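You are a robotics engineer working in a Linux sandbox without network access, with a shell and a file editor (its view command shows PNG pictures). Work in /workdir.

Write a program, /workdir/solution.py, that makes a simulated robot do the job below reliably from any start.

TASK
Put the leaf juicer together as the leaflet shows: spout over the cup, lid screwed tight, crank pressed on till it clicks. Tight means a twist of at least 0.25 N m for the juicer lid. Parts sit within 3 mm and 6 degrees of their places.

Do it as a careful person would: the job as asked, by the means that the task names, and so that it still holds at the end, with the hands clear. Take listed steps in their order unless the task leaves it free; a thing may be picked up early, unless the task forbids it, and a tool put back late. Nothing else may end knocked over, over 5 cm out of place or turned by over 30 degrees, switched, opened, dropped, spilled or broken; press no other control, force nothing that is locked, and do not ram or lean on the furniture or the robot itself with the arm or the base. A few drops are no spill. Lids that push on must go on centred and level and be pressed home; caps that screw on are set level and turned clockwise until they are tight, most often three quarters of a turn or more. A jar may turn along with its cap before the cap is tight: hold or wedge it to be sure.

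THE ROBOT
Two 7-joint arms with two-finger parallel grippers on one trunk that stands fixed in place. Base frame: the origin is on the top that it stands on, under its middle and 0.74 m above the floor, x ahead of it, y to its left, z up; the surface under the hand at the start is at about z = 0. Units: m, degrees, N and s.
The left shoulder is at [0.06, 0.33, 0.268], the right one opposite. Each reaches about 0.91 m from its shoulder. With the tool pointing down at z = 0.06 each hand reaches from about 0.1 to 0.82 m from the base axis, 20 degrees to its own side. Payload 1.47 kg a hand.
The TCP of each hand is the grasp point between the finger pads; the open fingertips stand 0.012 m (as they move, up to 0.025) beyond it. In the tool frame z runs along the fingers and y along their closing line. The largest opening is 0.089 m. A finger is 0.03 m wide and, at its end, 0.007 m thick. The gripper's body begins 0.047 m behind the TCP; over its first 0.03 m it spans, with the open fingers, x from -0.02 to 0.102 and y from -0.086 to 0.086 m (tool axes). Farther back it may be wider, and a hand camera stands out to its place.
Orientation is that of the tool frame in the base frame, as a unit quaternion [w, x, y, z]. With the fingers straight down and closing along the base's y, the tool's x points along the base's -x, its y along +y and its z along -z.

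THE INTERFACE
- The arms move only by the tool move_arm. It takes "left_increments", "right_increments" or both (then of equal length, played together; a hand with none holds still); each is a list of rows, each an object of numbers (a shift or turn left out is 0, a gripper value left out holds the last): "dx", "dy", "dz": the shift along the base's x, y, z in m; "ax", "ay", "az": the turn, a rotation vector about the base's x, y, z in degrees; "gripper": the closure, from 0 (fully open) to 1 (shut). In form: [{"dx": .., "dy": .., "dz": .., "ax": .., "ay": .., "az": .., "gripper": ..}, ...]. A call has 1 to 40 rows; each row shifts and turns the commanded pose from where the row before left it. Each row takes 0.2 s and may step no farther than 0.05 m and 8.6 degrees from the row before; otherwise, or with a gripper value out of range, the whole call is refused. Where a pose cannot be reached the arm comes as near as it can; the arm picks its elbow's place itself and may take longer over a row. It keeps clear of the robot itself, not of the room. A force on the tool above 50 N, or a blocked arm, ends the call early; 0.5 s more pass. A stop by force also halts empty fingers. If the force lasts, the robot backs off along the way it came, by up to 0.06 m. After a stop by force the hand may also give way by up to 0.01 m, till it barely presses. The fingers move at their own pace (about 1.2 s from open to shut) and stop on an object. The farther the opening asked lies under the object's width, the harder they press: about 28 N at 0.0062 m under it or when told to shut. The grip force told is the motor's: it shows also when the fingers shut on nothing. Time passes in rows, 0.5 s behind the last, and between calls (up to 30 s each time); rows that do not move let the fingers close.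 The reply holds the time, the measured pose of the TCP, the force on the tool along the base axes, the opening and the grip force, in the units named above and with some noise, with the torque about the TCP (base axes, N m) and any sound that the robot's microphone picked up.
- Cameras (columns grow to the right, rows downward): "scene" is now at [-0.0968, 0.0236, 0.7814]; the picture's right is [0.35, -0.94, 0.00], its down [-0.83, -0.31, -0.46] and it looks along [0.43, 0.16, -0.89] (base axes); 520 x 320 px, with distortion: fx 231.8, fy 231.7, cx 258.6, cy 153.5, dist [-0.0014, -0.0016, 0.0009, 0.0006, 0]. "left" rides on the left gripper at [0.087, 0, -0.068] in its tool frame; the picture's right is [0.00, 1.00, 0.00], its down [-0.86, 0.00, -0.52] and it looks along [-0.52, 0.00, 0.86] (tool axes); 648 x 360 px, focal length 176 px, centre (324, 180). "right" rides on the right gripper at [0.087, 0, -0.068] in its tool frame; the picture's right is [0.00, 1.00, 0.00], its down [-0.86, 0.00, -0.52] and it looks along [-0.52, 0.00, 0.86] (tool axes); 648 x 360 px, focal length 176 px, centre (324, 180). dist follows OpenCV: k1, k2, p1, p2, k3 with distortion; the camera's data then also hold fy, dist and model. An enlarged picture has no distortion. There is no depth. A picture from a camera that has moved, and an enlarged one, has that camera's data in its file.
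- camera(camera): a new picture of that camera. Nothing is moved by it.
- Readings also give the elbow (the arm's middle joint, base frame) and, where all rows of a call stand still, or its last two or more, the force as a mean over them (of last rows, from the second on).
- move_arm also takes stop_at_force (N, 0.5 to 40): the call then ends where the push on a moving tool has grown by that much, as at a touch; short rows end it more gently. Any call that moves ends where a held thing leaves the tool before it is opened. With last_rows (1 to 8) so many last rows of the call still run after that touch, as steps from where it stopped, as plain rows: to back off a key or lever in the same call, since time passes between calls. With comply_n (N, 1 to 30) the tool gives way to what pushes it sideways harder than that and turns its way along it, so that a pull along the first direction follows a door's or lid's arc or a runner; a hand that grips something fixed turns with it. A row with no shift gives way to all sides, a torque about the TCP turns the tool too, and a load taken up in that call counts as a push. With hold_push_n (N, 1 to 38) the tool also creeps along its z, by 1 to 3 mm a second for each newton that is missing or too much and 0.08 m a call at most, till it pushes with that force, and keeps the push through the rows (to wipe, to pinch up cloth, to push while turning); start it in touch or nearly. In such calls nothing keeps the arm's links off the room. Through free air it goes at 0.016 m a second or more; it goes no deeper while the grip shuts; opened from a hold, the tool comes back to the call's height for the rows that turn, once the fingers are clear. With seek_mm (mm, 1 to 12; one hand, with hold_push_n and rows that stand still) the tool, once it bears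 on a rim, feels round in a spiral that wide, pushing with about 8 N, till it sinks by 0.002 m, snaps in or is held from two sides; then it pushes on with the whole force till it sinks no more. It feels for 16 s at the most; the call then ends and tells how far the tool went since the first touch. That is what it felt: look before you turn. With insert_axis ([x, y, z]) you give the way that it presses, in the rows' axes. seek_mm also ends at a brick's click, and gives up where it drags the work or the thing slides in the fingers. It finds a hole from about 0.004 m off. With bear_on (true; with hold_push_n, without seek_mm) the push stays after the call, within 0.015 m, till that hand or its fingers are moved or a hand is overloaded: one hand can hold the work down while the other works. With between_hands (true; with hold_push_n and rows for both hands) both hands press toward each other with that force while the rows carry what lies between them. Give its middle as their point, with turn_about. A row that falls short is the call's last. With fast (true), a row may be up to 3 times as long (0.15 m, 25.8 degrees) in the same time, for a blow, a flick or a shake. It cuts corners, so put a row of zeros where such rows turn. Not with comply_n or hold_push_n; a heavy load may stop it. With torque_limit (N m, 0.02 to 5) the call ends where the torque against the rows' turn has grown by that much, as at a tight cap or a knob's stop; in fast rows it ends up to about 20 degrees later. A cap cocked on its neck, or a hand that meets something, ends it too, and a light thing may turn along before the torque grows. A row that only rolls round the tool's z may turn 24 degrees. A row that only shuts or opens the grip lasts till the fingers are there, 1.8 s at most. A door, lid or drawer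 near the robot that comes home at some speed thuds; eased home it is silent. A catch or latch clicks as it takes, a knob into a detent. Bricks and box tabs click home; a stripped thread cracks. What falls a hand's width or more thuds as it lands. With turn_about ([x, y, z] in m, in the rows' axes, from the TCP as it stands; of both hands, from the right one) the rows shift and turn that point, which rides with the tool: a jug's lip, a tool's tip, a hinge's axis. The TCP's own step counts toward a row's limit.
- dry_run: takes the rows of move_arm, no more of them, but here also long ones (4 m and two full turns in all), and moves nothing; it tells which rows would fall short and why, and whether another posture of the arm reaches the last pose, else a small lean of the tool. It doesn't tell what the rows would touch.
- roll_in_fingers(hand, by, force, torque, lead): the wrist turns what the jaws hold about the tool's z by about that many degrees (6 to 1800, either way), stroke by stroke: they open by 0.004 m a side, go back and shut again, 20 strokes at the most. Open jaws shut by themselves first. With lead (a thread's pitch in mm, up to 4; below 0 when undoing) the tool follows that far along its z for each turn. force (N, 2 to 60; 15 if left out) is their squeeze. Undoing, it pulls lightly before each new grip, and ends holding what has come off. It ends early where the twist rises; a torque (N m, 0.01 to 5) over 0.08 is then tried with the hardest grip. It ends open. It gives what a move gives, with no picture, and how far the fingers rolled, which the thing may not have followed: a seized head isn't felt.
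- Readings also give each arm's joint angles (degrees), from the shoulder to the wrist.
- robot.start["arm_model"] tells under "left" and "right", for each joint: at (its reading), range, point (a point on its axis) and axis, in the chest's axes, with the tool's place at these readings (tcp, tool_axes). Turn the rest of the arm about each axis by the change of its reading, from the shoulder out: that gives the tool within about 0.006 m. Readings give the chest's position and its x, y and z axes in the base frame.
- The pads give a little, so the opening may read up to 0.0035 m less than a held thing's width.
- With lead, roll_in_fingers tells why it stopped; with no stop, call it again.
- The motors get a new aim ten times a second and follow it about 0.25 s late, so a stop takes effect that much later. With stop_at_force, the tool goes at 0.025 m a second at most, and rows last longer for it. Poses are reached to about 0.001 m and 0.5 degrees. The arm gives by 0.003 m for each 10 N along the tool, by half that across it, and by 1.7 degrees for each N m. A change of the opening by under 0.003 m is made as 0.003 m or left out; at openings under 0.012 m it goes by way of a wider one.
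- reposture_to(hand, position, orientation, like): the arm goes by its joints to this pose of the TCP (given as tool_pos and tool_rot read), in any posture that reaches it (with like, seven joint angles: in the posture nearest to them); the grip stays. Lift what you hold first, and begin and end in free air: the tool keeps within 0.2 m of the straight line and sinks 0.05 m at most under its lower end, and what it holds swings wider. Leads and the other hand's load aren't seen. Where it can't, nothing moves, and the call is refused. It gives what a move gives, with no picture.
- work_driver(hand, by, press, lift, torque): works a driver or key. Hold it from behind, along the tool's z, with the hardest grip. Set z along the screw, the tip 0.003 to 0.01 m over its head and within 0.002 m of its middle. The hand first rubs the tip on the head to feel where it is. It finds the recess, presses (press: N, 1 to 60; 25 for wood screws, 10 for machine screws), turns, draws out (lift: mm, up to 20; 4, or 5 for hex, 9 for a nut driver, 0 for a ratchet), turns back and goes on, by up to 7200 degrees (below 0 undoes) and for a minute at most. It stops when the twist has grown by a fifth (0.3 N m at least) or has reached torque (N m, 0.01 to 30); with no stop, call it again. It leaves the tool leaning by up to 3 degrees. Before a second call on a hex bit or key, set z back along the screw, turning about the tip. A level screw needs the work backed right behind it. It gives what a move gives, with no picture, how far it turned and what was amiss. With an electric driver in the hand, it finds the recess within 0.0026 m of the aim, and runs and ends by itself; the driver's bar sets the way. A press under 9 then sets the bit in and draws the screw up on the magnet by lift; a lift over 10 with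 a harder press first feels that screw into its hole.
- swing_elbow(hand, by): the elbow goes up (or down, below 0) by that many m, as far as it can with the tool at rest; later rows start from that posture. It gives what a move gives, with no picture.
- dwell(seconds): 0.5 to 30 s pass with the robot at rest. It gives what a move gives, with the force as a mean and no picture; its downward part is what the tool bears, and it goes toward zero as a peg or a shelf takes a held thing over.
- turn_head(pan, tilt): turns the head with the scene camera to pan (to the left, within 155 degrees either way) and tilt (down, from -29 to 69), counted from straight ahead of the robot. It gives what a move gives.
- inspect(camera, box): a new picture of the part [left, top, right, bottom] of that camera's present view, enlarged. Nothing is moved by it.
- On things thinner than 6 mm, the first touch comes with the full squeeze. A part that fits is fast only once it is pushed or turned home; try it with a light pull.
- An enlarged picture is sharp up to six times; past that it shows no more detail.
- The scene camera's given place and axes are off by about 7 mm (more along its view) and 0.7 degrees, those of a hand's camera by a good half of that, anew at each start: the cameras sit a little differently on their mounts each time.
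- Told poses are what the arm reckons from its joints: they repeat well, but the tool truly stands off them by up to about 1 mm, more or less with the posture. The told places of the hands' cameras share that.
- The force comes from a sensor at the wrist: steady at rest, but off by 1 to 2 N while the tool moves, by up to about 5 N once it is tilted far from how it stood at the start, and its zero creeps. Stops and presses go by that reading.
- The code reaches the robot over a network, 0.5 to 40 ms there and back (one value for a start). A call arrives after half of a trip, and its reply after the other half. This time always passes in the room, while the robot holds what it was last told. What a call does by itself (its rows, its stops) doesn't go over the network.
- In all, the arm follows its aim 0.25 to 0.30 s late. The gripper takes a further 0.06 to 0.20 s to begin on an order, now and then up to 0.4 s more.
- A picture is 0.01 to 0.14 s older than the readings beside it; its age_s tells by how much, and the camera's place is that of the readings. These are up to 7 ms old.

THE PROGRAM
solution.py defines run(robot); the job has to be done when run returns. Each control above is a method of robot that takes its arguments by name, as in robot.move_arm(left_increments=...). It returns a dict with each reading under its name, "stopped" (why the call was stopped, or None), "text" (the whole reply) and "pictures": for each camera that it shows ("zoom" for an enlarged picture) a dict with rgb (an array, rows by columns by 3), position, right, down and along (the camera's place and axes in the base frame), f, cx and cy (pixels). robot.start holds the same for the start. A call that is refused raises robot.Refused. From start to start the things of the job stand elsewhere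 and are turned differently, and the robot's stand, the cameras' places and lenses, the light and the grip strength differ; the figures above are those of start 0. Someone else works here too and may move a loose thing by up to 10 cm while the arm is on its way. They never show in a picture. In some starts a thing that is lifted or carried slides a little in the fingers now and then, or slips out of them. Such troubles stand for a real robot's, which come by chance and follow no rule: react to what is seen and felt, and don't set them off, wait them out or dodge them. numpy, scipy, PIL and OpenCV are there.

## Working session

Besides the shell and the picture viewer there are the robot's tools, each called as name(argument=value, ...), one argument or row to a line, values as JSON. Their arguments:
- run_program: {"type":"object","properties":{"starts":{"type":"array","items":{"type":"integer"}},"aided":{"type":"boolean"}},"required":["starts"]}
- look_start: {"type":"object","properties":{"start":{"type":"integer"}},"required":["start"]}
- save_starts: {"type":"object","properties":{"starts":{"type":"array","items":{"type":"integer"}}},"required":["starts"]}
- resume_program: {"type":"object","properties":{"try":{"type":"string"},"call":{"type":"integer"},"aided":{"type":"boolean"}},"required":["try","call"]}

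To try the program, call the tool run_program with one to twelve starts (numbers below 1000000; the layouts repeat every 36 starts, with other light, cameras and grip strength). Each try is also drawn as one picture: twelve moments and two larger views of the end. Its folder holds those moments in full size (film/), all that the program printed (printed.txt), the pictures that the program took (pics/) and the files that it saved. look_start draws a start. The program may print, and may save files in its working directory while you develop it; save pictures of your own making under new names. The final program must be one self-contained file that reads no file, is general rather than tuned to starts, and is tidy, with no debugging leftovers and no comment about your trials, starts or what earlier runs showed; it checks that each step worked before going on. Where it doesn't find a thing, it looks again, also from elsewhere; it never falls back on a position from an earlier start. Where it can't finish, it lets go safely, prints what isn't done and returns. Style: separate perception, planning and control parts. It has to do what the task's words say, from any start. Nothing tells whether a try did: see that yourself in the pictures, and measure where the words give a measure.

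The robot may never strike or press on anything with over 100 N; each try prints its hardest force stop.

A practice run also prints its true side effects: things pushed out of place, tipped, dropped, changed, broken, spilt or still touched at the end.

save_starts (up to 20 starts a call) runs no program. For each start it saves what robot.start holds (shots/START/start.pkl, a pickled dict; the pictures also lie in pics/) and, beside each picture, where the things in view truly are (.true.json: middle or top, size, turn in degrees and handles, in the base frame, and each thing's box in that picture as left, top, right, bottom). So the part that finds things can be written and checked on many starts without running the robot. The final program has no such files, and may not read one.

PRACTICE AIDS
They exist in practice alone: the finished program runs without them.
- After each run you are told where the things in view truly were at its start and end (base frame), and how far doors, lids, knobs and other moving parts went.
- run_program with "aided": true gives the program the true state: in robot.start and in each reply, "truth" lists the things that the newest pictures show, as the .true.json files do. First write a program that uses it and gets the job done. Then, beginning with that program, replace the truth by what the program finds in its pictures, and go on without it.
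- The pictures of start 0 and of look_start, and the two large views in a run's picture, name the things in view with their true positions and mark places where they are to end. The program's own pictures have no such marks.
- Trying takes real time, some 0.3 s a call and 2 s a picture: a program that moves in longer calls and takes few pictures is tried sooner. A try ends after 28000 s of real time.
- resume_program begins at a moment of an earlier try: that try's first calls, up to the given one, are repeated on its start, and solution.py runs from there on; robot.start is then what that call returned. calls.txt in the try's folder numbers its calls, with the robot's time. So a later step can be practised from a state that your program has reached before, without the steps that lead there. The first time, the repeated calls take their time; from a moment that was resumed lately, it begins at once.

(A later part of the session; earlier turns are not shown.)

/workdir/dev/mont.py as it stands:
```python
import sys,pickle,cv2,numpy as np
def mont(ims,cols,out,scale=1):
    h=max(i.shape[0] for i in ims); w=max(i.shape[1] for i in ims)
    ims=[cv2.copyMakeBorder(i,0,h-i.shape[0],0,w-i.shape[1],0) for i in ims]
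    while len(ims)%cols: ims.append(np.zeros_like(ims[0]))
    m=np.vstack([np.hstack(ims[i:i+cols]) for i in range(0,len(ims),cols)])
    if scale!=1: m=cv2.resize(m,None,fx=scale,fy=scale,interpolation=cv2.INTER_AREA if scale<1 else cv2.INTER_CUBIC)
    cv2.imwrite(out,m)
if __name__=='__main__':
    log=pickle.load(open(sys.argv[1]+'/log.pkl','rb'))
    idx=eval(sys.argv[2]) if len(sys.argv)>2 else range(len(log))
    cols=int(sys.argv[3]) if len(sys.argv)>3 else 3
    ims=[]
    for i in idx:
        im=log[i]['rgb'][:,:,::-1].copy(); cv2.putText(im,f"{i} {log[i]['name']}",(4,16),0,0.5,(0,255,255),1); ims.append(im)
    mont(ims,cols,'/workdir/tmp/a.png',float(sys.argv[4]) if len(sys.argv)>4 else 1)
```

```bash
cd /workdir; cat src/60_control.py src/70_job.py
```

```text
# ======================================================================================
# Control: moving the arms and the fingers
# ======================================================================================

class Lost(Trouble):
    """A part has left the fingers or its place, through no fault of the plan."""


class Link:
    """The robot's controls. Each reply keeps the world up to date."""

    def __init__(self, robot, world):
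        self.robot, self.world = robot, world
        self.settled = True

    def __call__(self, control, **arguments):
        try:
            reply = getattr(self.robot, control)(**arguments)
        except self.robot.Refused as refusal:
            raise Trouble(f"{control} was refused: {refusal}") from refusal
        if "left_tool_pos" in reply:
            self.world.read(reply)
            self.settled = control == "dwell"
        return reply

    def settle(self):
        if not self.settled:
            self("dwell", seconds=0.5)


class Motion:
    def __init__(self, link, world, airspace):
        self.link, self.world, self.airspace = link, world, airspace
        self.asked = dict.fromkeys(SIDES, WIDEST)

    def fingers(self, side, opening):
        self.asked[side] = opening = float(np.clip(opening, 0, WIDEST))
        self.link("move_arm", **{f"{side}_increments": [{"gripper": 1 - opening / WIDEST}]})

    def check_load(self, side):
        if side in self.world.loads and self.world.openings[side] < self.asked[side] + 2.5 * MM:
            part, _ = self.world.loads.pop(side)
            raise Lost(f"the {part.name} slipped out of the fingers")

    def rows(self, side, rows, **options):
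        """Plays rows of twists. Tells whether something stopped them, and gives the last reply's text."""
        names = ("dx", "dy", "dz", "ax", "ay", "az")
        rows = [dict(zip(names, map(float, np.r_[row[:3], np.degrees(row[3:])]))) for row in rows]
        for first in range(0, len(rows), 40):
            reply = self.link("move_arm", **{f"{side}_increments": rows[first:first + 40]}, **options)
            self.check_load(side)
            if reply["stopped"]:
                break
        return bool(reply["stopped"]), reply["text"]

    def glide(self, side, target, step=0.03, **options):
        """Takes the tool straight toward a pose. Tells whether something stopped it."""
        return self.rows(side, rows_between(self.world.tools[side], target, step), **options)[0]

    def reach(self, side, target, step=0.03):
        """Takes the tool straight to a pose through free air."""
        if self.glide(side, target, step) or distance(self.world.tools[side], target) > 5 * MM:
            raise Trouble(f"the {side} hand didn't get where it should")

    def lower(self, side, target, gentle=0.006, force=4):
        """Takes the tool to a pose below, slowly over the last stretch. Tells whether it touched something."""
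        start = self.world.tools[side]
        if start[2, 3] - target[2, 3] > gentle + MM:
            near = shift(z=gentle) @ target
            rows = rows_between(start, near, 0.005) + rows_between(near, target, 0.0015)
        else:
            rows = rows_between(start, target, 0.0015)
        return self.rows(side, rows, stop_at_force=force)[0]

    def rise(self, side, height):
        """Takes the tool straight up to this height, easing off first."""
        start = self.world.tools[side]
        way = height - start[2, 3]
        if way > MM:
            eased = shift(z=min(way, 0.016)) @ start
            self.rows(side, rows_between(start, eased, 0.008) + rows_between(eased, shift(z=way) @ start, 0.025))

    def press(self, side, force, rows=10, **options):
        """Pushes along the fingers with this force for a while. Gives the reply's text."""
        return self.rows(side, np.zeros((rows, 6)), hold_push_n=force, **options)[1]

    def travel(self, side, stops, later=()):
        """Takes an arm through the air to the first of some postures, and the other one out of the way of all."""
        try:
            retreat, advance = self.airspace.routes(side, stops, later)
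        except NoWay:
            self.follow(side, self.airspace.route_home(side))
            retreat, advance = self.airspace.routes(side, stops, later)
        self.follow(other(side), retreat)
        self.follow(side, advance)

    def follow(self, side, route):
        arm = self.world.arms[side]
        for posture in route:
            tool = arm.tools(posture[None])[0]
            try:
                stopped = self.link("reposture_to", hand=side, position=tool[:3, 3].tolist(),
                                    orientation=np.roll(Rotation.from_matrix(tool[:3, :3]).as_quat(), 1).tolist(),
                                    like=np.degrees(posture).tolist())["stopped"]
            except Trouble:
                path = arm.tools(joint_line(self.world.postures[side], posture))
                stopped, _ = self.rows(side, [row for a, b in zip(path, path[1:]) for row in rows_between(a, b, 0.04)])
            self.check_load(side)
            if stopped or distance(self.world.tools[side], tool) > 0.02:
                raise Trouble(f"the {side} arm was stopped on its way")


def rows_between(start, end, step):
    """Equal twists, along and about the base's axes, that lead from one pose to another."""
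    twist = np.r_[end[:3, 3] - start[:3, 3], twist_of(end @ inverse(start))[3:]]
    count = int(max(np.linalg.norm(twist[:3]) / step, np.degrees(np.linalg.norm(twist[3:])) / 7)) + 1
    return [twist / count] * count


# ======================================================================================
# The job
# ======================================================================================

STANDOFF = 0.005       # gap at which a part is lined up over what it goes into
LID_TORQUE = 0.4       # N m
LID_TIGHT_Z = 0.136
CRANK_HOME_Z = 0.19


class Job:
    def __init__(self, robot):
        self.world = World(robot.start)
        self.link = Link(robot, self.world)
        self.eyes = Eyes(self.link, self.world, robot.start)
        self.airspace = Airspace(self.world)
        self.planner = Planner(self.world, self.airspace)
        self.motion = Motion(self.link, self.world, self.airspace)
        self.gauged = set()     # the hands that have had a close look at the base

    # ---- getting to know the place ----

    def calibrate(self):
        for side in SIDES:
            sights = []
            for opening in (WIDEST, 0.027, 0.06):
                self.motion.fingers(side, opening)
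                sights.append(self.eyes.see_fingers(side))
                if len(sights) > 1 and self.eyes.calibrate(side, sights):
                    break
            else:
                raise Trouble(f"the {side} camera doesn't make out its fingers")
            self.motion.fingers(side, WIDEST)

    def look_round(self):
        """Finds the table, the leaflet, the base and as many of the parts as can be seen."""
        world, eyes = self.world, self.eyes
        views = []
        for pan in (0, -115, 115):
            self.link("turn_head", pan=pan, tilt=62)
            views.append(eyes.look("scene"))
        if None in views:
            raise Trouble("the table wasn't found")
        world.table = find_table(views)
        self.link("turn_head", pan=float(np.clip(np.degrees(np.arctan2(*(world.table[1::-1, 3] + (0, 0.15)))), -60, 60)),
                  tilt=62)
        present = {camera: view for camera in ("scene", *SIDES) if (view := eyes.look(camera))}
        views += present.values()
        eyes.find_leaflet(views)
        if leaflet not in world.places:
            back = apply(world.table, grid(np.arange(-0.5, 0.51, 0.05), [0.15, 0.2, 0.25], [0.1]))
            for side, view in self.tour(back, np.ones(len(back)), lambda: leaflet in world.places):
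                views.append(view)
                eyes.find_leaflet(views)
            present = {camera: view for camera in ("scene", *SIDES) if (view := eyes.look(camera))}
        if leaflet not in world.places:
            raise Trouble("the leaflet wasn't found")
        for camera, view in present.items():
            eyes.examine(camera, view, (base, *SEARCH_ORDER))
        self.seek([base, *PARTS], seen=present.values(), rounds=5)
        self.seek([base])
        if base not in world.places:
            raise Trouble("the base wasn't found")

    def seek(self, things, seen=(), around=None, any_rest=False, rounds=8):
        """Looks over the table from more and more places until these things are found."""
        world = self.world
        points = world.table_points(0.04, 0.04, 0.025)
        points = points[room_at(points, world.things() + world.stands()) > 0.015]
        interest = np.ones(len(points))
        if around is not None:
            interest += 20 * (np.linalg.norm(points[:, :2] - around[:2], axis=1) < 0.15)
        for view in seen:
            interest *= np.where(self.covered_by(view, points), 0.2, 1)
        for side, view in self.tour(points, interest, lambda: all(thing in world.places for thing in things), rounds):
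            self.eyes.examine(side, view, (base, *SEARCH_ORDER), any_rest)

    def tour(self, points, interest, enough, rounds=8):
        """Views of the hands' cameras, each from where most is to be seen that is still of interest."""
        lookouts = None
        for _ in range(rounds):
            if enough():
                return
            lookouts = lookouts or self.airspace.lookouts(points)
            merits = [sight @ interest / (8 + effort(posture - self.world.postures[side]))
                      for side, posture, sight in lookouts]
            side, posture, sight = lookouts.pop(int(np.argmax(merits)))
            try:
                self.motion.fingers(side, WIDEST)
                self.motion.travel(side, [posture])
            except Trouble:
                interest *= np.where(sight, 0.8, 1)
                continue
            view = self.eyes.look(side)
            if view:
                interest *= np.where(self.covered_by(view, points), 0.15, np.where(sight, 0.6, 1))
                yield side, view

    def covered_by(self, view, points):
        rest_of_view = view.behind(self.world.things())
        corners = points + 0.02 * np.r_[np.eye(3), -np.eye(3)][:, None]
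        return rest_of_view.sees(view.project(corners)).all(0) & (view.pixel_size(points) < 4.5 * MM)

    # ---- taking a part up and setting it down ----

    def approach(self, part):
        """Brings a hand over a part, going after it if it has been moved. Gives the move to make."""
        world, looked = self.world, None
        for _ in range(10):
            if part not in world.places:
                raise Lost(f"the {part.name} isn't where it was")
            move = self.planner.next_move(part)
            side, above = move.side, shift(z=move.pick.lift) @ move.pick.tool
            there = distance(world.tools[side], above) < 0.03 and angle_between(world.tools[side], above) < 20
            self.motion.fingers(side, WIDEST)
            try:
                self.motion.travel(side, move.pick.postures, move.drop.postures)
            except NoWay:
                self.planner.spoilt.append((side, move.pick.tool))
                continue
            if there and looked == side:
                return move
            self.eyes.recheck(side, part)
            looked = side
        raise Trouble(f"no hand came to rest over the {part.name}")

    def pick(self, move):
        world, motion, part, side, grip = self.world, self.motion, move.part, move.side, move.grip
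        motion.fingers(side, (grip.width + grip.spare) * MM)
        tool = move.pick.tool
        lowest = apply(tool, gripper(round(grip.width + grip.spare)).skin)[:, 2].min()
        clear = apply(world.places[part], part.shape.skin)[:, 2].max() + 0.012 - lowest
        motion.reach(side, shift(z=move.pick.lift) @ tool)
        motion.reach(side, shift(z=max(clear, LOW_THINGS + 0.01 - lowest)) @ tool)
        if motion.lower(side, shift(z=clear) @ tool, gentle=0):
            raise Trouble(f"the hand met something over the {part.name}")
        view = self.eyes.close_up(side, apply(world.places[part], part.shape.skin), 0.012)
        fit = self.eyes.locate(view, part, (2, 2, 0.7), (0.3, 0.3, 2))
        if fit.agreement < 0.3:
            del world.places[part]
            raise Lost(f"the {part.name} isn't under the hand")
        world.places[part] = laid_like(fit.frame, world.places[part])
        tool = world.places[part] @ move.hold
        motion.reach(side, shift(z=clear) @ tool)
        motion.lower(side, tool)
        if distance(world.tools[side], tool) > 3 * MM:
            raise Trouble(f"the fingers didn't get round the {part.name}")
        motion.fingers(side, (grip.width - 10) * MM)
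        if not -4.5 < world.openings[side] / MM - grip.width < 3:
            raise Trouble(f"the fingers didn't close on the {part.name}")
        grasp = inverse(world.tools[side]) @ world.places.pop(part)
        world.loads[side] = (part, shift(y=inverse(move.hold)[1, 3] - grasp[1, 3]) @ grasp)
        motion.rise(side, tool[2, 3] + move.pick.lift)
        self.see_load(side)

    def see_load(self, side, *more_points):
        """Measures the part in the fingers, in a view that holds some more points too. Gives the view."""
        part = self.world.loads[side][0]
        points = np.vstack([apply(self.world.load_pose(side), part.shape.skin), *more_points])
        view = self.eyes.close_up(side, points, 0.008)
        self.motion.check_load(side)
        if not self.eyes.locate_load(side, view):
            raise Trouble(f"the {part.name} doesn't sit in the fingers as it should")
        return view

    def tool_for(self, side, place):
        """The tool pose that brings the part in the fingers to this pose."""
        return place @ inverse(self.world.loads[side][1])

    def release(self, move):
        side = move.side
        self.world.places[move.part] = self.world.load_pose(side)
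        del self.world.loads[side]
        self.motion.fingers(side, (move.grip.width + min(move.grip.spare, 12)) * MM)

    def withdraw(self, move):
        self.motion.rise(move.side, move.drop.tool[2, 3] + move.drop.lift)

    def set_down(self, move):
        side = move.side
        self.see_load(side)
        tool = self.tool_for(side, move.target)
        self.motion.reach(side, shift(z=LOW_THINGS + 0.01) @ tool)
        self.motion.lower(side, shift(z=-3 * MM) @ tool, gentle=0.008)
        if self.world.tools[side][2, 3] - tool[2, 3] > 5 * MM:
            raise Trouble(f"something is in the way of the {move.part.name}")
        self.release(move)
        self.world.places[move.part] = move.target
        self.withdraw(move)

    # ---- fitting a part ----

    def gauge_base(self, side):
        """Measures the base with this hand's camera, once; what is already on it goes along."""
        world = self.world
        if side not in self.gauged:
            before = world.places[base]
            view = self.eyes.close_up(side, apply(before, BASE.skin), 0.025)
            fit = self.eyes.locate(view, base, (2, 2, 0.7) if self.gauged else (8, 8, 0.7), (0.2, 0.2, 2))
            if fit.agreement < 0.3:
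                raise Trouble("the base isn't seen where it should be")
            change = laid_like(fit.frame, before) @ inverse(before)
            for thing in (base, *world.fitted):
                world.places[thing] = change @ world.places[thing]
            self.gauged.add(side)

    def over(self, side, part, guide, z):
        """The tool pose that holds a part level at this height, in line with a guide."""
        world = self.world
        centre = world.places[guide] @ inverse(guide.seat_pose) @ part.seat_pose
        yaw = yaw_of(world.places[base] if part.keyed else world.load_pose(side))
        return self.tool_for(side, flat_pose(*centre[:2, 3], z, yaw))

    def see_guide(self, side, guide):
        """Measures a guide and the part over it in the same picture. Tells whether the guide was seen."""
        world = self.world
        rim = apply(world.places[guide], guide.shape.skin)
        view = self.see_load(side, rim[length(rim - world.load_pose(side)[:3, 3]) < 0.06])
        fit = self.eyes.locate(view, guide, (1.2, 1.2, 0.5), (0.2, 0.2, 1))
        if fit.agreement > 0.25:
            world.places[guide] = laid_like(fit.frame, world.places[guide])
        return fit.agreement > 0.25

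    def line_up(self, side, part, guide, z):
        """Brings a part in line with a guide, looking from a step aside if the part hides it."""
        world = self.world
        self.motion.lower(side, self.over(side, part, guide, z), gentle=0)
        for _ in range(3):
            before = world.tools[side]
            if not self.see_guide(side, guide) and guide is part.guides[0][0]:
                self.motion.glide(side, before @ shift(y=0.022), 0.008, stop_at_force=6)
                if not self.see_guide(side, guide):
                    raise Trouble(f"the {guide.name} isn't seen where it should be")
            target = self.over(side, part, guide, z)
            self.motion.glide(side, target, 0.002, stop_at_force=6)
            if np.linalg.norm((target - before)[:2, 3]) < 1.2 * MM and angle_between(before, target) < 1.5:
                return

    def slide_in(self, side, part, guide, entry, bottom, last):
        """Lowers a part past the height at which it meets a guide, down to another."""
        enough = entry - max(1.8 * MM, 0.3 * (entry - bottom)) if last else bottom + MM
        for attempt in range(3):
            self.line_up(side, part, guide, entry + STANDOFF)
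            touched = self.motion.lower(side, self.over(side, part, guide, bottom - 4 * MM * last), gentle=0.01 * last)
            if touched and self.world.load_pose(side)[2, 3] > enough and attempt:
                self.motion.press(side, 8, seek_mm=3)
                self.motion.lower(side, shift(z=bottom - 4 * MM * last - self.world.load_pose(side)[2, 3])
                                  @ self.world.tools[side], gentle=0.01)
            if self.world.load_pose(side)[2, 3] <= enough:
                return
            self.motion.rise(side, self.over(side, part, guide, entry + STANDOFF)[2, 3])
        raise Trouble(f"the {part.name} doesn't go onto the {guide.name}")

    def fit_in(self, move):
        world, side, part = self.world, move.side, move.part
        self.gauge_base(side)
        self.see_load(side)
        guide, entry = part.guides[0]
        self.motion.reach(side, self.over(side, part, guide, world.load_pose(side)[2, 3]))
        bottoms = [entry * MM + STANDOFF for _, entry in part.guides[1:]] + [part.seat[1] * MM]
        for (guide, entry), bottom in zip(part.guides, bottoms):
            self.slide_in(side, part, guide, entry * MM, bottom, bottom == bottoms[-1])
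        if part is lid:
            self.screw_on(move)
        elif part is crank:
            self.click_on(move)
        else:
            self.release(move)
        self.withdraw(move)
        self.inspect(side, part)

    def screw_on(self, move):
        world, side = self.world, move.side
        self.motion.press(side, 5)
        self.release(move)
        for _ in range(3):
            reply = self.link("roll_in_fingers", hand=side, by=1080, force=25, torque=LID_TORQUE, lead=4)
            if "torque asked" in reply["text"]:
                break
        else:
            raise Trouble("the lid doesn't get tight")
        world.places[lid] = shift(z=LID_TIGHT_Z - world.places[lid][2, 3]) @ world.places[lid]
        self.motion.fingers(side, (move.grip.width + 14) * MM)

    def click_on(self, move):
        world, motion, side = self.world, self.motion, move.side
        clicked = "snap" in motion.press(side, 26)
        self.release(move)
        for force in (30, 38):
            if clicked:
                break
            hub = world.places[crank]
            tool = hub @ Grip(0, (0, 0, 20.6)).hold(yaw_of(inverse(hub) @ world.tools[side] @ TOOL_DOWN))
            motion.rise(side, tool[2, 3] + 0.008)
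            motion.fingers(side, 0)
            motion.lower(side, shift(z=-4 * MM) @ tool)
            clicked = "snap" in motion.press(side, force, rows=15)
        if not clicked:
            raise Trouble("the crank didn't click")
        world.places[crank] = shift(z=CRANK_HOME_Z - world.places[crank][2, 3]) @ world.places[crank]

    def inspect(self, side, part):
        """Checks in a picture that a part sits in its place."""
        world = self.world
        seat = world.places[base] @ part.seat_pose
        seat[2, 3] = {lid: LID_TIGHT_Z, crank: CRANK_HOME_Z}.get(part, seat[2, 3])
        world.places[part] = flat_pose(*seat[:3, 3], yaw_of(world.places[part]))
        self.motion.fingers(side, WIDEST)
        view = self.eyes.close_up(side, apply(world.places[part], part.shape.skin), 0.02)
        fit = self.eyes.locate(view, part, (0.7, 0.7, 0.5), (0.5, 0.5, 2))
        loose = self.eyes.locate(view, part, (2, 2, 3), (4, 4, 2))
        if max(fit.agreement, loose.agreement) < 0.25:
            del world.places[part]
            raise Trouble(f"the {part.name} isn't in the juicer")
        if loose.agreement > 1.3 * fit.agreement:
            fit = loose
        if distance(fit.frame, seat) > 3.5 * MM or tilt_of(fit.frame) > 5:
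            world.places[part] = fit.frame
            raise Trouble(f"the {part.name} sits askew")
        world.places[part] = laid_like(fit.frame, world.places[part])
        world.fitted.append(part)

    # ---- the steps, and what to do when one goes wrong ----

    def add(self, part):
        """Gets one part into the juicer, trying again after trouble."""
        world, failures, last_seen, upset = self.world, 0, None, False
        while part not in world.fitted:
            move = None
            try:
                if part not in world.places:
                    self.seek([part], around=last_seen, any_rest=upset)
                if part not in world.places:
                    upset = True
                    raise Trouble(f"the {part.name} wasn't found")
                last_seen = world.places[part][:3, 3]
                move = self.approach(part)
                self.pick(move)
                self.motion.travel(move.side, move.drop.postures)
                (self.fit_in if move.seats else self.set_down)(move)
            except Trouble as trouble:
                print(f"Trouble: {trouble}.")
                failures += 0.5 if isinstance(trouble, Lost) else 1
                if move:
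                    last_seen, upset = world.tools[move.side][:3, 3], True
                    if not isinstance(trouble, Lost):
                        self.planner.spoilt.append((move.side, (move.pick if part in world.places else move.drop).tool))
                    self.recover(move)
                if failures >= 7:
                    raise

    def recover(self, move):
        """Leaves the hand of a failed move empty and high up."""
        world, side, part = self.world, move.side, move.part
        if side not in world.loads:
            self.motion.fingers(side, min(WIDEST, max(world.openings[side], move.grip.width * MM) + 0.012))
        near = min((move.pick, move.drop), key=lambda site: distance(site.tool, world.tools[side]))
        self.motion.rise(side, near.tool[2, 3] + near.lift)
        if side in world.loads:
            back = dataclasses.replace(move, drop=move.pick, target=move.pick.tool @ inverse(move.hold))
            self.motion.travel(side, back.drop.postures)
            self.set_down(back)

    def stand_clear(self):
        """Takes both hands away from the juicer."""
        world = self.world
        for side in SIDES:
            if base in world.places and distance(world.tools[side], world.places[base] @ shift(z=0.2)) < 0.2:
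                self.motion.rise(side, 0.36)


def run(robot):
    job = Job(robot)
    try:
        job.calibrate()
        job.look_round()
        for part in PARTS:
            job.add(part)
        print("The juicer is put together.")
    except Trouble as trouble:
        left_over = ", ".join(part.name for part in PARTS if part not in job.world.fitted)
        print(f"Giving up: {trouble}. Not fitted: {left_over}.")
    job.stand_clear()
```

```bash
cd /workdir; cat dev/trace.py dev/rec.py dev/lib.py dev/t dev/show.py
```

```text
# ---- development tracing ----
import time as _t
np.set_printoptions(precision=1, suppress=True, linewidth=200)
_J = {}
def _n(): return _J.get('n', 0)
import builtins as _b
def _p(*a):
    with open('trace.txt', 'a') as f: _b.print(f'[{_n()}]', *a, file=f)
def print(*a): _p('!!', *a); _b.print(f'[{_n()}]', *a)
def _wrap(cls, name, show):
    f = getattr(cls, name)
    def g(self, *a, **k):
        t = _t.process_time(); r = f(self, *a, **k); show(self, a, k, r, _t.process_time() - t); return r
    setattr(cls, name, g)
def _fr(F): return f'{F[:3,3]*1000} yaw {yaw_of(F):.0f} tilt {tilt_of(F):.1f}'
def _count(self, a, k, r, t):
    _J['n'] = _n() + 1
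    if a[0] in ('roll_in_fingers',) or 'hold_push_n' in k or (r.get('stopped') and 'as was asked' not in r['stopped']) or 'heard' in r['text']:
        _p('   reply', a[0], {x: y for x, y in k.items() if 'incr' not in x and x not in ('like', 'orientation', 'position')}, [l[:330] for l in r['text'].split('\n') if not l.startswith(('left_', 'right_', 'chest', 'head', 'clock', 'stops so far'))])
_wrap(Link, '__call__', _count)
_wrap(Eyes, 'calibrate', lambda s, a, k, r, t: _p('calib', a[0], r, twist_of(s.lenses[a[0]].correction) * 1000))
_wrap(Eyes, 'find_leaflet', lambda s, a, k, r, t: _p('leaflet', _fr(s.world.places[leaflet]) if leaflet in s.world.places else None, 'table', _fr(s.world.table)))
_m0 = measure; _last = []
def measure(sights, slack, tries=3):
    f = _m0(sights, slack, tries); _last.append((f, slack, sights)); del _last[:-6]; return f
def _conf(s, a, k, r, t):
    fs = [(f, sg) for f, sl, sg in _last if sg[0][1] is a[1].shape]; _last.clear()
    _p('confirm', a[0], a[1].name, r, _fr(s.world.places[a[1]]) if r else a[2] * 1000, ' '.join(f'({f.agreement:.2f} {likeness(sg[0][0], sg[0][1], f.frame[None], 1)[0]:.2f} v{f.in_view:.1f})' for f, sg in fs[-3:]))
_wrap(Eyes, 'confirm', _conf)
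def _dev():
    f, sl, _ = _last[-1]; d = twist_of(inverse(sl.pivot) @ f.frame @ inverse(sl.expected) @ sl.pivot)
    return f'agr {f.agreement:.2f} v{f.in_view:.1f} d {d[:3]*1000} {np.degrees(d[3:])}'
_wrap(Eyes, 'locate', lambda s, a, k, r, t: _p('  locate', a[1].name, _dev(), _fr(r.frame)))
_wrap(Eyes, 'locate_load', lambda s, a, k, r, t: _p('  load', s.world.loads[a[0]][0].name, _dev(), _fr(s.world.load_pose(a[0]))))
_wrap(Planner, 'next_move', lambda s, a, k, r, t: _p('plan', a[0].name, r.side, 'pitch', r.grip.pitch, 'seat' if r.seats else 'stage ' + _fr(r.target), f'cost {r.cost:.1f} ({r.pick.cost:.1f} {r.drop.cost:.1f}) {t:.1f}s'))
def _fol(s, a, k, r, t):
    if not a[1]: return
    e = np.degrees(s.world.postures[a[0]] - a[1][-1]); _p('  go', a[0], len(a[1]), np.degrees(a[1][-1]).round(), 'off %.0f' % abs(e).max())
_wrap(Motion, 'follow', _fol)
def _low(s, a, k, r, t):
    if r: _p('  touched', '%.1f above target' % (1000 * (s.world.tools[a[0]][2, 3] - a[1][2, 3])), _fr(s.world.load_pose(a[0])) if a[0] in s.world.loads else '')
_wrap(Motion, 'lower', _low)


# ---- development recorder ----
import pickle as _pickle, time as _time
_job_run = run
class _Rec:
    def __init__(s, robot):
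        s._r = robot; s.start = robot.start; s.Refused = robot.Refused
        s._f = open('rec.pkl', 'wb'); s._put('start', {}, robot.start)
    def _put(s, name, kw, r):
        if isinstance(r, dict):
            r = dict(r)
            j = _J.get('job')
            if j is not None and name in ('camera', 'inspect', 'reposture_to', 'move_arm'):
                w = j.world
                r['state'] = dict(table=w.table, places={t.name: F.copy() for t, F in w.places.items()}, fitted=[t.name for t in w.fitted],
                                  loads={h: (t.name, F) for h, (t, F) in w.loads.items()}, head=j.eyes.head,
                                  lenses={c: dict(vars(l)) for c, l in j.eyes.lenses.items()})
            r['pictures'] = {c: {**p, 'rgb': cv2.imencode('.png', np.asarray(p['rgb']))[1].tobytes()} for c, p in (r.get('pictures') or {}).items()}
        _pickle.dump((name, kw, r), s._f); s._f.flush()
    def __getattr__(s, name):
        def call(**kw):
            try: r = getattr(s._r, name)(**kw)
            except s.Refused as e:
                s._put(name, kw, str(e)); _J['n'] = _n() + 1; print('   [refused]', name, str(e)[:300]); raise
            s._put(name, kw, r); return r
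        return call
def run(robot):
    t0 = _time.process_time()
    _job_run(_Rec(robot))
    print('cpu', round(_time.process_time() - t0, 1))
_wrap(Job, '__init__', lambda s, a, k, r, t: _J.update(job=s))
import os; os.environ["OPENBLAS_NUM_THREADS"]="1"
import sys,pickle,glob,json,os,time
for _f in sorted(glob.glob('/workdir/src/*.py')): exec(compile(open(_f).read(),_f,'exec'))
sys.path.insert(0,'/workdir/dev')
from mont import mont
np.set_printoptions(precision=2,suppress=True,linewidth=170)
def shot(s):
    st=pickle.load(open(f'/workdir/shots/{s}/start.pkl','rb')); tr={}
    for f in glob.glob(f'/workdir/shots/{s}/**/*.true.json',recursive=True):
        for t in json.load(open(f))['things']: tr[t['name']]=t
    return st,tr
def rec(d):
    out=[]; f=open(glob.glob(f'/workdir/runs/{d}')[0]+'/rec.pkl','rb')
    while True:
        try: n,kw,r=pickle.load(f)
        except EOFError: return out
        if isinstance(r,dict):
            for p in r['pictures'].values(): p['rgb']=cv2.imdecode(np.frombuffer(p['rgb'],np.uint8),1)
        out.append((n,kw,r))
def toolpose(st,h): return pose(st[h+'_tool_pos'],Rotation.from_quat(st[h+'_tool_rot'],scalar_first=True).as_matrix())
def campose(p): return pose(p['position'],Rotation.from_matrix(np.column_stack([p['right'],p['down'],p['along']])).as_matrix())
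def overlay(v,items,scale=2,crop=None,sp=4,hide=True):
    im=cv2.resize(v.picture.rgb.astype(np.uint8)[:,:,::-1],None,fx=scale,fy=scale,interpolation=cv2.INTER_CUBIC); al=[]
    for sh,fr in items:
        P,T=sh.visible_edges(apply(inverse(fr),v.eye),sp*v.pixel_size(fr[:3,3])); P=apply(fr,P)
        uv=(v.project(P)+0.5)*scale-0.5; al.append(uv)
        ok=v.picture.shows(uv/scale)
        if hide: ok&=range_to(v.screens,v.eye,unit(P-v.eye))>np.linalg.norm(P-v.eye,axis=1)
        for u in uv[ok]: cv2.circle(im,(int(u[0]*16),int(u[1]*16)),12,(255,255,0),-1,cv2.LINE_AA,4)
    if crop:
        uv=np.vstack(al); lo=np.maximum(uv.min(0)-crop,0).astype(int); hi=(uv.max(0)+crop).astype(int); im=im[lo[1]:hi[1],lo[0]:hi[0]]
    return im
NAMES={'juice cup':cup,'foam sieve':sieve,'spouted bowl':bowl,'strainer basket':basket,'seal ring':ring,'juicer auger':auger,'juicer lid':lid,'juicer crank':crank,'juicer leaflet':leaflet}
CEN={cup:(0,0,26),sieve:(0,0,12),bowl:(16,0,35),basket:(0,0,30.5),ring:(0,0,5),auger:(0,0,52.5),lid:(0,0,21.5),crank:(32.5,0,21)}
def truepose(t):
    th=NAMES[t['name']]
    if th is leaflet: return flat_pose(*t['centre'][:2],0,t['yaw'])@shift(0,-0.09,0)@turn(X_AXIS,-27.8)
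    return flat_pose(*t['centre'],t['yaw'])@turn(X_AXIS,t['tilt'])@pose(-np.array(CEN[th])*MM)
cv2.setNumThreads(1)

THINGS={t.name:t for t in (leaflet,base,*PARTS)}
class Fake:
    class Refused(Exception): pass
    def __init__(s,R,n=1): s.R=R; s.n=n; s.start=R[0][2]; s.stop=None
    def __getattr__(s,name):
        def call(**kw):
            if s.stop is not None and s.n>=s.stop: raise StopIteration
            if name=='dwell' and s.R[s.n][0]!='dwell': return s.last
            c,k,r=s.R[s.n]; assert c==name,(s.n,c,name); s.n+=1
            if isinstance(r,str): raise s.Refused(r)
            return r
        return call
def job_at(R,n):
    """The job as it stood when call n was made; its next call gives that call's reply."""
    f=Fake(R,n); j=Job(f); w=j.world; st=R[n][2]['state']
    f.last=next(R[i][2] for i in range(n-1,-1,-1) if isinstance(R[i][2],dict) and 'left_tool_pos' in R[i][2]); w.read(f.last)
    w.table=st['table']; w.places.update({THINGS[k]:F for k,F in st['places'].items()}); w.fitted+=[THINGS[k] for k in st['fitted']]
    w.loads.update({h:(THINGS[k],F) for h,(k,F) in st['loads'].items()}); j.eyes.head=st['head']
    for c,d in st['lenses'].items(): vars(j.eyes.lenses[c]).update(d)
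    return j
def view_at(R,n):
    j=job_at(R,n); c=R[n][1]['camera']; return j,j.eyes.view_of(c,list(R[n][2]['pictures'].values())[0])
def replay(R,stop):
    f=Fake(R); f.stop=stop; j=Job(f)
    try:
        j.calibrate(); j.look_round()
        for p in PARTS: j.add(p)
    except StopIteration: pass
    except RuntimeError: pass
    f.stop=None
    return j
#!/bin/sh
awk -v a=$2 -v b=$3 '{n=substr($1,2)+0} n>=a&&n<=b' /workdir/runs/$1/trace.txt | cut -c1-${4:-200}
# show.py run calls... : montage of the pictures of these calls
exec(open('/workdir/dev/lib.py').read())
R=rec(sys.argv[1]); ims=[]
for n in map(int,sys.argv[2:]):
    for c,p in R[n][2]['pictures'].items():
        im=np.ascontiguousarray(p['rgb'][:,:,::-1]); im=cv2.resize(im,(648,360)); cv2.putText(im,f'{n} {R[n][0]} {c}',(5,15),0,0.5,(0,0,255),1); ims.append(im)
mont(ims,2 if len(ims)<7 else 3,'tmp/m.png',1 if len(ims)<7 else 0.8)
```

View /workdir/start0/pics/000_scene.png

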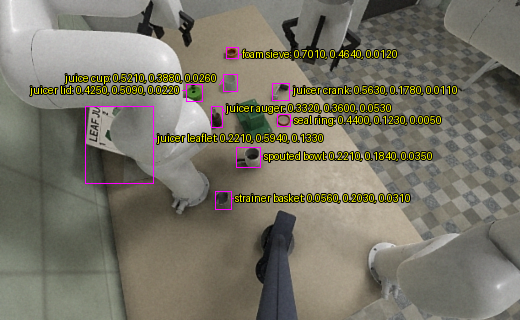

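```bash
cd /workdir; cat tmp/idtest.py; cat tmp/idrep.py; cat tmp/plan.py; ls tmp | head -100; for r in runs/019_start* runs/020_start*; do echo "== $r"; grep -h '!!' $r/trace.txt | cut -c1-110 | head -12; done
```

```text
exec(open('/workdir/dev/lib.py').read())
from multiprocessing import Pool
D=pickle.load(open('tmp/idset.pkl','rb')); W={}
def setup(d):
    if d['start'] not in W: W[d['start']]=World(shot(d['start'])[0])
    w=W[d['start']]; w.read(d['reply']); L=Lens(); L.table_tint=d['tint']
    v=View(Picture({**d['shot'],'rgb':cv2.imdecode(d['shot']['rgb'],1)},L),d['frame'],w.robot_shapes())
    oth=[(THINGS[k].shape,F) for k,F in d['state']['places'].items() if k in('base','leaflet') or k in d['state']['fitted'] or np.linalg.norm(apply(F,THINGS[k].shape.middle)[:2]-d['middle'][:2])>0.045]
    return v.behind(oth)
def one(i):
    d=D[i]; v=setup(d); t=time.process_time()
    ex=explanations(v,d['middle'],{p:p.rest_poses[:p.usual] for p in PARTS if p.name not in d['state']['fitted']},7 if d['cam']=='scene' else 0.7)
    near=[(k,F) for k,F in d['truth'].items() if np.linalg.norm(apply(F,THINGS[k].shape.middle)[:2]-d['middle'][:2])<(0.05 if d['cam']=='scene' else 0.03)]
    return i,[(e.score,e.thing.name,e.frame) for e in ex],near,time.process_time()-t
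if __name__=='__main__':
    idx=[i for i,d in enumerate(D) if d['asked']!='base']
    with Pool(2) as p: out=p.map(one,idx,8)
    pickle.dump(out,open('tmp/idout.pkl','wb'))
exec(open('/workdir/dev/lib.py').read())
D=pickle.load(open('tmp/idset.pkl','rb')); out=pickle.load(open('tmp/idout.pkl','rb'))
G=collections.defaultdict(list); neg=[]
for i,ex,near,t in out:
    d=D[i]; tag=f"{i} {d['run']} {d['n']} {d['cam']}"
    if near:
        k,F=near[0]; th=THINGS[k]
        ok=ex and ex[0][1]==k; yerr=angle_between(ex[0][2],F) if ok and not th.plain else 0
        second=max([e[0] for e in ex if e[1]!=k]+[0])
        if ok: G[k].append((ex[0][0],ex[0][0]-second,yerr))
        if not ok or ex[0][0]<0.55 or yerr>5: print(tag,'TRUE',k,f'yerr {yerr:.0f}',[(round(float(e[0]),2),e[1]) for e in ex[:3]])
    elif ex: neg.append((round(float(ex[0][0]),2),tag,ex[0][1],'gone' if ex[0][1] in d['gone'] else ''))
for k,v in G.items(): v=np.array(v); print(k,len(v),'score',np.quantile(v[:,0],[0,.1,.5]),'margin',np.quantile(v[:,1],[0,.1,.5]))
print('time',np.mean([o[3] for o in out]))
for x in sorted(neg,reverse=True):
    if not x[3] and x[0]>0.35: print(x)
exec(open('/workdir/dev/lib.py').read())
rooms=pickle.load(open('tmp/rooms.pkl','rb'))
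def world_for(s):
    st,tr=shot(s); w=World(st); F,LF,B=rooms.get(s+36,rooms[s])
    if s==0: LF=None; B=rooms[0][2]
    if s in (18,30,34): return None
    if s==5: B=rooms[5][2]; LF=rooms[5][1]
    w.table=F; w.places[leaflet]=truepose(tr['juicer leaflet']) if 'juicer leaflet' in tr else LF; w.places[base]=B
    for n,t in tr.items():
        if 'leaflet' not in n: w.places[NAMES[n]]=truepose(t)
    return w
def simulate(s,verbose=False):
    w=world_for(s)
    if w is None: return
    A=Airspace(w); P=Planner(w,A); log=[]; t0=time.time()
    class L:
        def __call__(self,c,hand=None,like=None,**k):
            w.postures[hand]=np.radians(like); w.tools[hand]=w.arms[hand].tools(w.postures[hand][None])[0]; legs.append(hand[0]); return {'stopped':None}
    M=Motion(L(),w,A); M.check_load=lambda s:None
    for part in PARTS:
        if part not in w.places: log.append(part.name+'?'); w.places[part]=w.places[base]@part.seat_pose; w.fitted.append(part); continue
        for k in range(8):
            legs=[]
            try:
                m=P.next_move(part); w.openings[m.side]=WIDEST
                try: M.travel(m.side,m.pick.postures,m.drop.postures)
                except NoWay: P.spoilt.append((m.side,m.pick.tool)); log.append('noway'); continue
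                w.loads[m.side]=(part,inverse(m.hold)); del w.places[part]; w.openings[m.side]=m.grip.width*MM
                M.travel(m.side,m.drop.postures); del w.loads[m.side]; w.places[part]=m.target
                log.append(f"{part.name[:3]}{'' if m.seats else '*%d'%m.grip.pitch}:{''.join(legs)} {m.pick.cost:.1f}/{m.drop.cost:.1f}")
                if m.seats: break
            except Trouble as e:
                log.append(f'{part.name} FAIL {e}'); w.loads.clear(); w.places[part]=w.places[base]@part.seat_pose; break
        w.fitted.append(part)
    print(s,f'{time.time()-t0:.0f}s',' | '.join(log),flush=True)
if __name__=='__main__':
    for s in eval(sys.argv[1]): simulate(s)
S.pkl
a.png
b.png
c.png
c1.py
c2.py
col.pkl
col.py
d.png
d1.py
d2.py
d3.py
d4.py
d5.py
d6.py
e.png
f.png
f1.py
f1b.py
f2.py
f3.py
f4.py
f5.py
f6.py
f7.py
idout.pkl
idrep.py
idset.pkl
idset.py
idtest.py
k.py
k2.py
layouts.txt
m.png
o.py
o1
o2
o2.py
o3.py
o4.py
par1.pkl
par2.pkl
par3.pkl
plan.py
prof.out
prof.py
q.py
rooms.pkl
sheet.py
sheet0.png
sheet1.png
sheet2.png
== runs/019_start0
[137] !! Trouble: the bowl slipped out of the fingers.
[143] !! Trouble: neither hand can bring the bowl to its place.
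[143] !! Trouble: neither hand can bring the bowl to its place.
[143] !! Trouble: neither hand can bring the bowl to its place.
[143] !! Trouble: neither hand can bring the bowl to its place.
[143] !! Trouble: neither hand can bring the bowl to its place.
[143] !! Trouble: neither hand can bring the bowl to its place.
[143] !! Trouble: neither hand can bring the bowl to its place.
[143] !! Giving up: neither hand can bring the bowl to its place. Not fitted: bowl, basket, seal ring, auger, 
[143] !! cpu 32.3
== runs/019_start1
[45] !! Trouble: neither hand can bring the cup to its place.
[45] !! Trouble: neither hand can bring the cup to its place.
[45] !! Trouble: neither hand can bring the cup to its place.
[45] !! Trouble: neither hand can bring the cup to its place.
[45] !! Trouble: neither hand can bring the cup to its place.
[45] !! Trouble: neither hand can bring the cup to its place.
[45] !! Trouble: neither hand can bring the cup to its place.
[45] !! Giving up: neither hand can bring the cup to its place. Not fitted: cup, sieve, bowl, basket, seal rin
[45] !! cpu 106.1
== runs/019_start3
[238] !! Trouble: the auger slipped out of the fingers.
[409] !! The juicer is put together.
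[410] !! cpu 36.9
== runs/019_start4
[96] !! Trouble: the sieve slipped out of the fingers.
[120] !! Trouble: the sieve slipped out of the fingers.
[126] !! Trouble: neither hand can bring the sieve to its place.
[126] !! Trouble: neither hand can bring the sieve to its place.
[126] !! Trouble: neither hand can bring the sieve to its place.
[126] !! Trouble: neither hand can bring the sieve to its place.
[126] !! Trouble: neither hand can bring the sieve to its place.
[126] !! Trouble: neither hand can bring the sieve to its place.
[126] !! Giving up: neither hand can bring the sieve to its place. Not fitted: sieve, bowl, basket, seal ring,
[126] !! cpu 14.7
== runs/019_start5
[189] !! Trouble: no hand came to rest over the sieve.
[261] !! Trouble: no hand came to rest over the sieve.
[335] !! Trouble: no hand came to rest over the sieve.
[406] !! Trouble: no hand came to rest over the sieve.
[476] !! Trouble: no hand came to rest over the sieve.
[549] !! Trouble: no hand came to rest over the sieve.
[621] !! Trouble: no hand came to rest over the sieve.
[621] !! Giving up: no hand came to rest over the sieve. Not fitted: sieve, bowl, basket, seal ring, auger, li
[622] !! cpu 116.8
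== runs/019_start6
[303] !! Trouble: the crank isn't where it was.
[343] !! Trouble: the crank wasn't found.
[354] !! Trouble: the crank isn't where it was.
[386] !! Trouble: the crank isn't where it was.
[444] !! Trouble: the crank isn't where it was.
[455] !! Trouble: the crank isn't where it was.
[466] !! Trouble: the crank isn't where it was.
[477] !! Trouble: the crank isn't where it was.
[488] !! Trouble: the crank isn't where it was.
[499] !! Trouble: the crank isn't where it was.
[510] !! Trouble: the crank isn't where it was.
[521] !! Trouble: the crank isn't where it was.
== runs/019_start7
[160] !! Trouble: the basket isn't under the hand.
[246] !! Trouble: the auger isn't where it was.
[360] !! Trouble: the crank slipped out of the fingers.
[401] !! The juicer is put together.
[402] !! cpu 38.3
== runs/019_start8
[59] !! Trouble: the cup slipped out of the fingers.
[101] !! Trouble: the cup wasn't found.
[141] !! Trouble: the cup wasn't found.
[160] !! Trouble: neither hand can bring the cup to its place.
[160] !! Trouble: neither hand can bring the cup to its place.
[160] !! Trouble: neither hand can bring the cup to its place.
[160] !! Trouble: neither hand can bring the cup to its place.
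[160] !! Trouble: neither hand can bring the cup to its place.
[160] !! Giving up: neither hand can bring the cup to its place. Not fitted: cup, sieve, bowl, basket, seal ri
[160] !! cpu 24.8
== runs/020_start10
[499] !! The juicer is put together.
[500] !! cpu 51.1
== runs/020_start11
[91] !! Trouble: the sieve isn't under the hand.
[286] !! Trouble: the auger sits askew.
[292] !! Trouble: the auger isn't where it was.
[328] !! Trouble: the auger wasn't found.
[362] !! Trouble: the auger wasn't found.
[396] !! Trouble: the auger wasn't found.
[430] !! Trouble: the auger wasn't found.
[464] !! Trouble: the auger wasn't found.
[499] !! Trouble: the auger wasn't found.
[499] !! Giving up: the auger wasn't found. Not fitted: auger, lid, crank.
[499] !! cpu 45.9
== runs/020_start12
[70] !! Trouble: the cup isn't where it was.
[104] !! Trouble: the cup isn't where it was.
[120] !! Trouble: the cup isn't where it was.
[144] !! Trouble: the cup isn't where it was.
[179] !! Trouble: the cup wasn't found.
[215] !! Trouble: the cup wasn't found.
[250] !! Trouble: the cup isn't where it was.
[286] !! Trouble: the cup wasn't found.
[300] !! Trouble: the cup isn't where it was.
[317] !!    [refused] reposture_to it found no way there; nothing moved
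[339] !! Trouble: the cup wasn't found.
[339] !! Giving up: the cup wasn't found. Not fitted: cup, sieve, bowl, basket, seal ring, auger, lid, crank.
== runs/020_start13
[185] !! Trouble: the bowl isn't under the hand.
[329] !! Trouble: the auger isn't where it was.
[339] !! Trouble: the auger isn't where it was.
[349] !! Trouble: the auger isn't where it was.
[360] !! Trouble: the auger isn't where it was.
[371] !! Trouble: the auger isn't where it was.
[382] !! Trouble: the auger isn't where it was.
[393] !! Trouble: the auger isn't where it was.
[403] !! Trouble: the auger isn't where it was.
[414] !! Trouble: the auger isn't where it was.
[425] !! Trouble: the auger isn't where it was.
[436] !! Trouble: the auger isn't where it was.
== runs/020_start14
[347] !! Trouble: the crank isn't under the hand.
[375] !!    [refused] reposture_to it found no way there; nothing moved
[423] !! The juicer is put together.
[424] !! cpu 38.0
== runs/020_start15
[167] !! Trouble: the basket slipped out of the fingers.
[384] !! Trouble: the crank slipped out of the fingers.
[398] !! Trouble: the crank isn't where it was.
[410] !! Trouble: the crank isn't where it was.
[483] !! The juicer is put together.
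[484] !! cpu 44.6
== runs/020_start16
[359] !! Trouble: the lid doesn't get tight.
[363] !! Trouble: the right arm was stopped on its way.
[365] !! Trouble: the right arm was stopped on its way.
[367] !! Trouble: the right arm was stopped on its way.
[369] !! Trouble: the right arm was stopped on its way.
[371] !! Trouble: the right arm was stopped on its way.
[373] !! Trouble: the right arm was stopped on its way.
[373] !! Giving up: the right arm was stopped on its way. Not fitted: lid, crank.
[374] !! cpu 35.5
== runs/020_start17
[394] !! The juicer is put together.
[395] !! cpu 34.2
== runs/020_start18
[178] !! Trouble: the bowl doesn't go onto the base.
[231] !! Trouble: the bowl doesn't go onto the base.
[577] !! The juicer is put together.
[578] !! cpu 48.5
== runs/020_start19
[50] !!    [refused] reposture_to it found no way there; nothing moved
[206] !! Trouble: the bowl doesn't go onto the base.
[443] !!    [refused] reposture_to it found no way there; nothing moved
[491] !! The juicer is put together.
[492] !! cpu 42.7
== runs/020_start20
[44] !! Trouble: the cup isn't where it was.
[82] !! Trouble: the cup wasn't found.
[120] !! Trouble: the cup wasn't found.
[158] !! Trouble: the cup wasn't found.
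[194] !! Trouble: the cup wasn't found.
[231] !! Trouble: the cup wasn't found.
[268] !! Trouble: the cup wasn't found.
[306] !! Trouble: the cup wasn't found.
[306] !! Giving up: the cup wasn't found. Not fitted: cup, sieve, bowl, basket, seal ring, auger, lid, crank.
[306] !! cpu 44.8
== runs/020_start9
[170] !! Trouble: the bowl doesn't go onto the base.
[465] !! The juicer is put together.
[466] !! cpu 38.3
```

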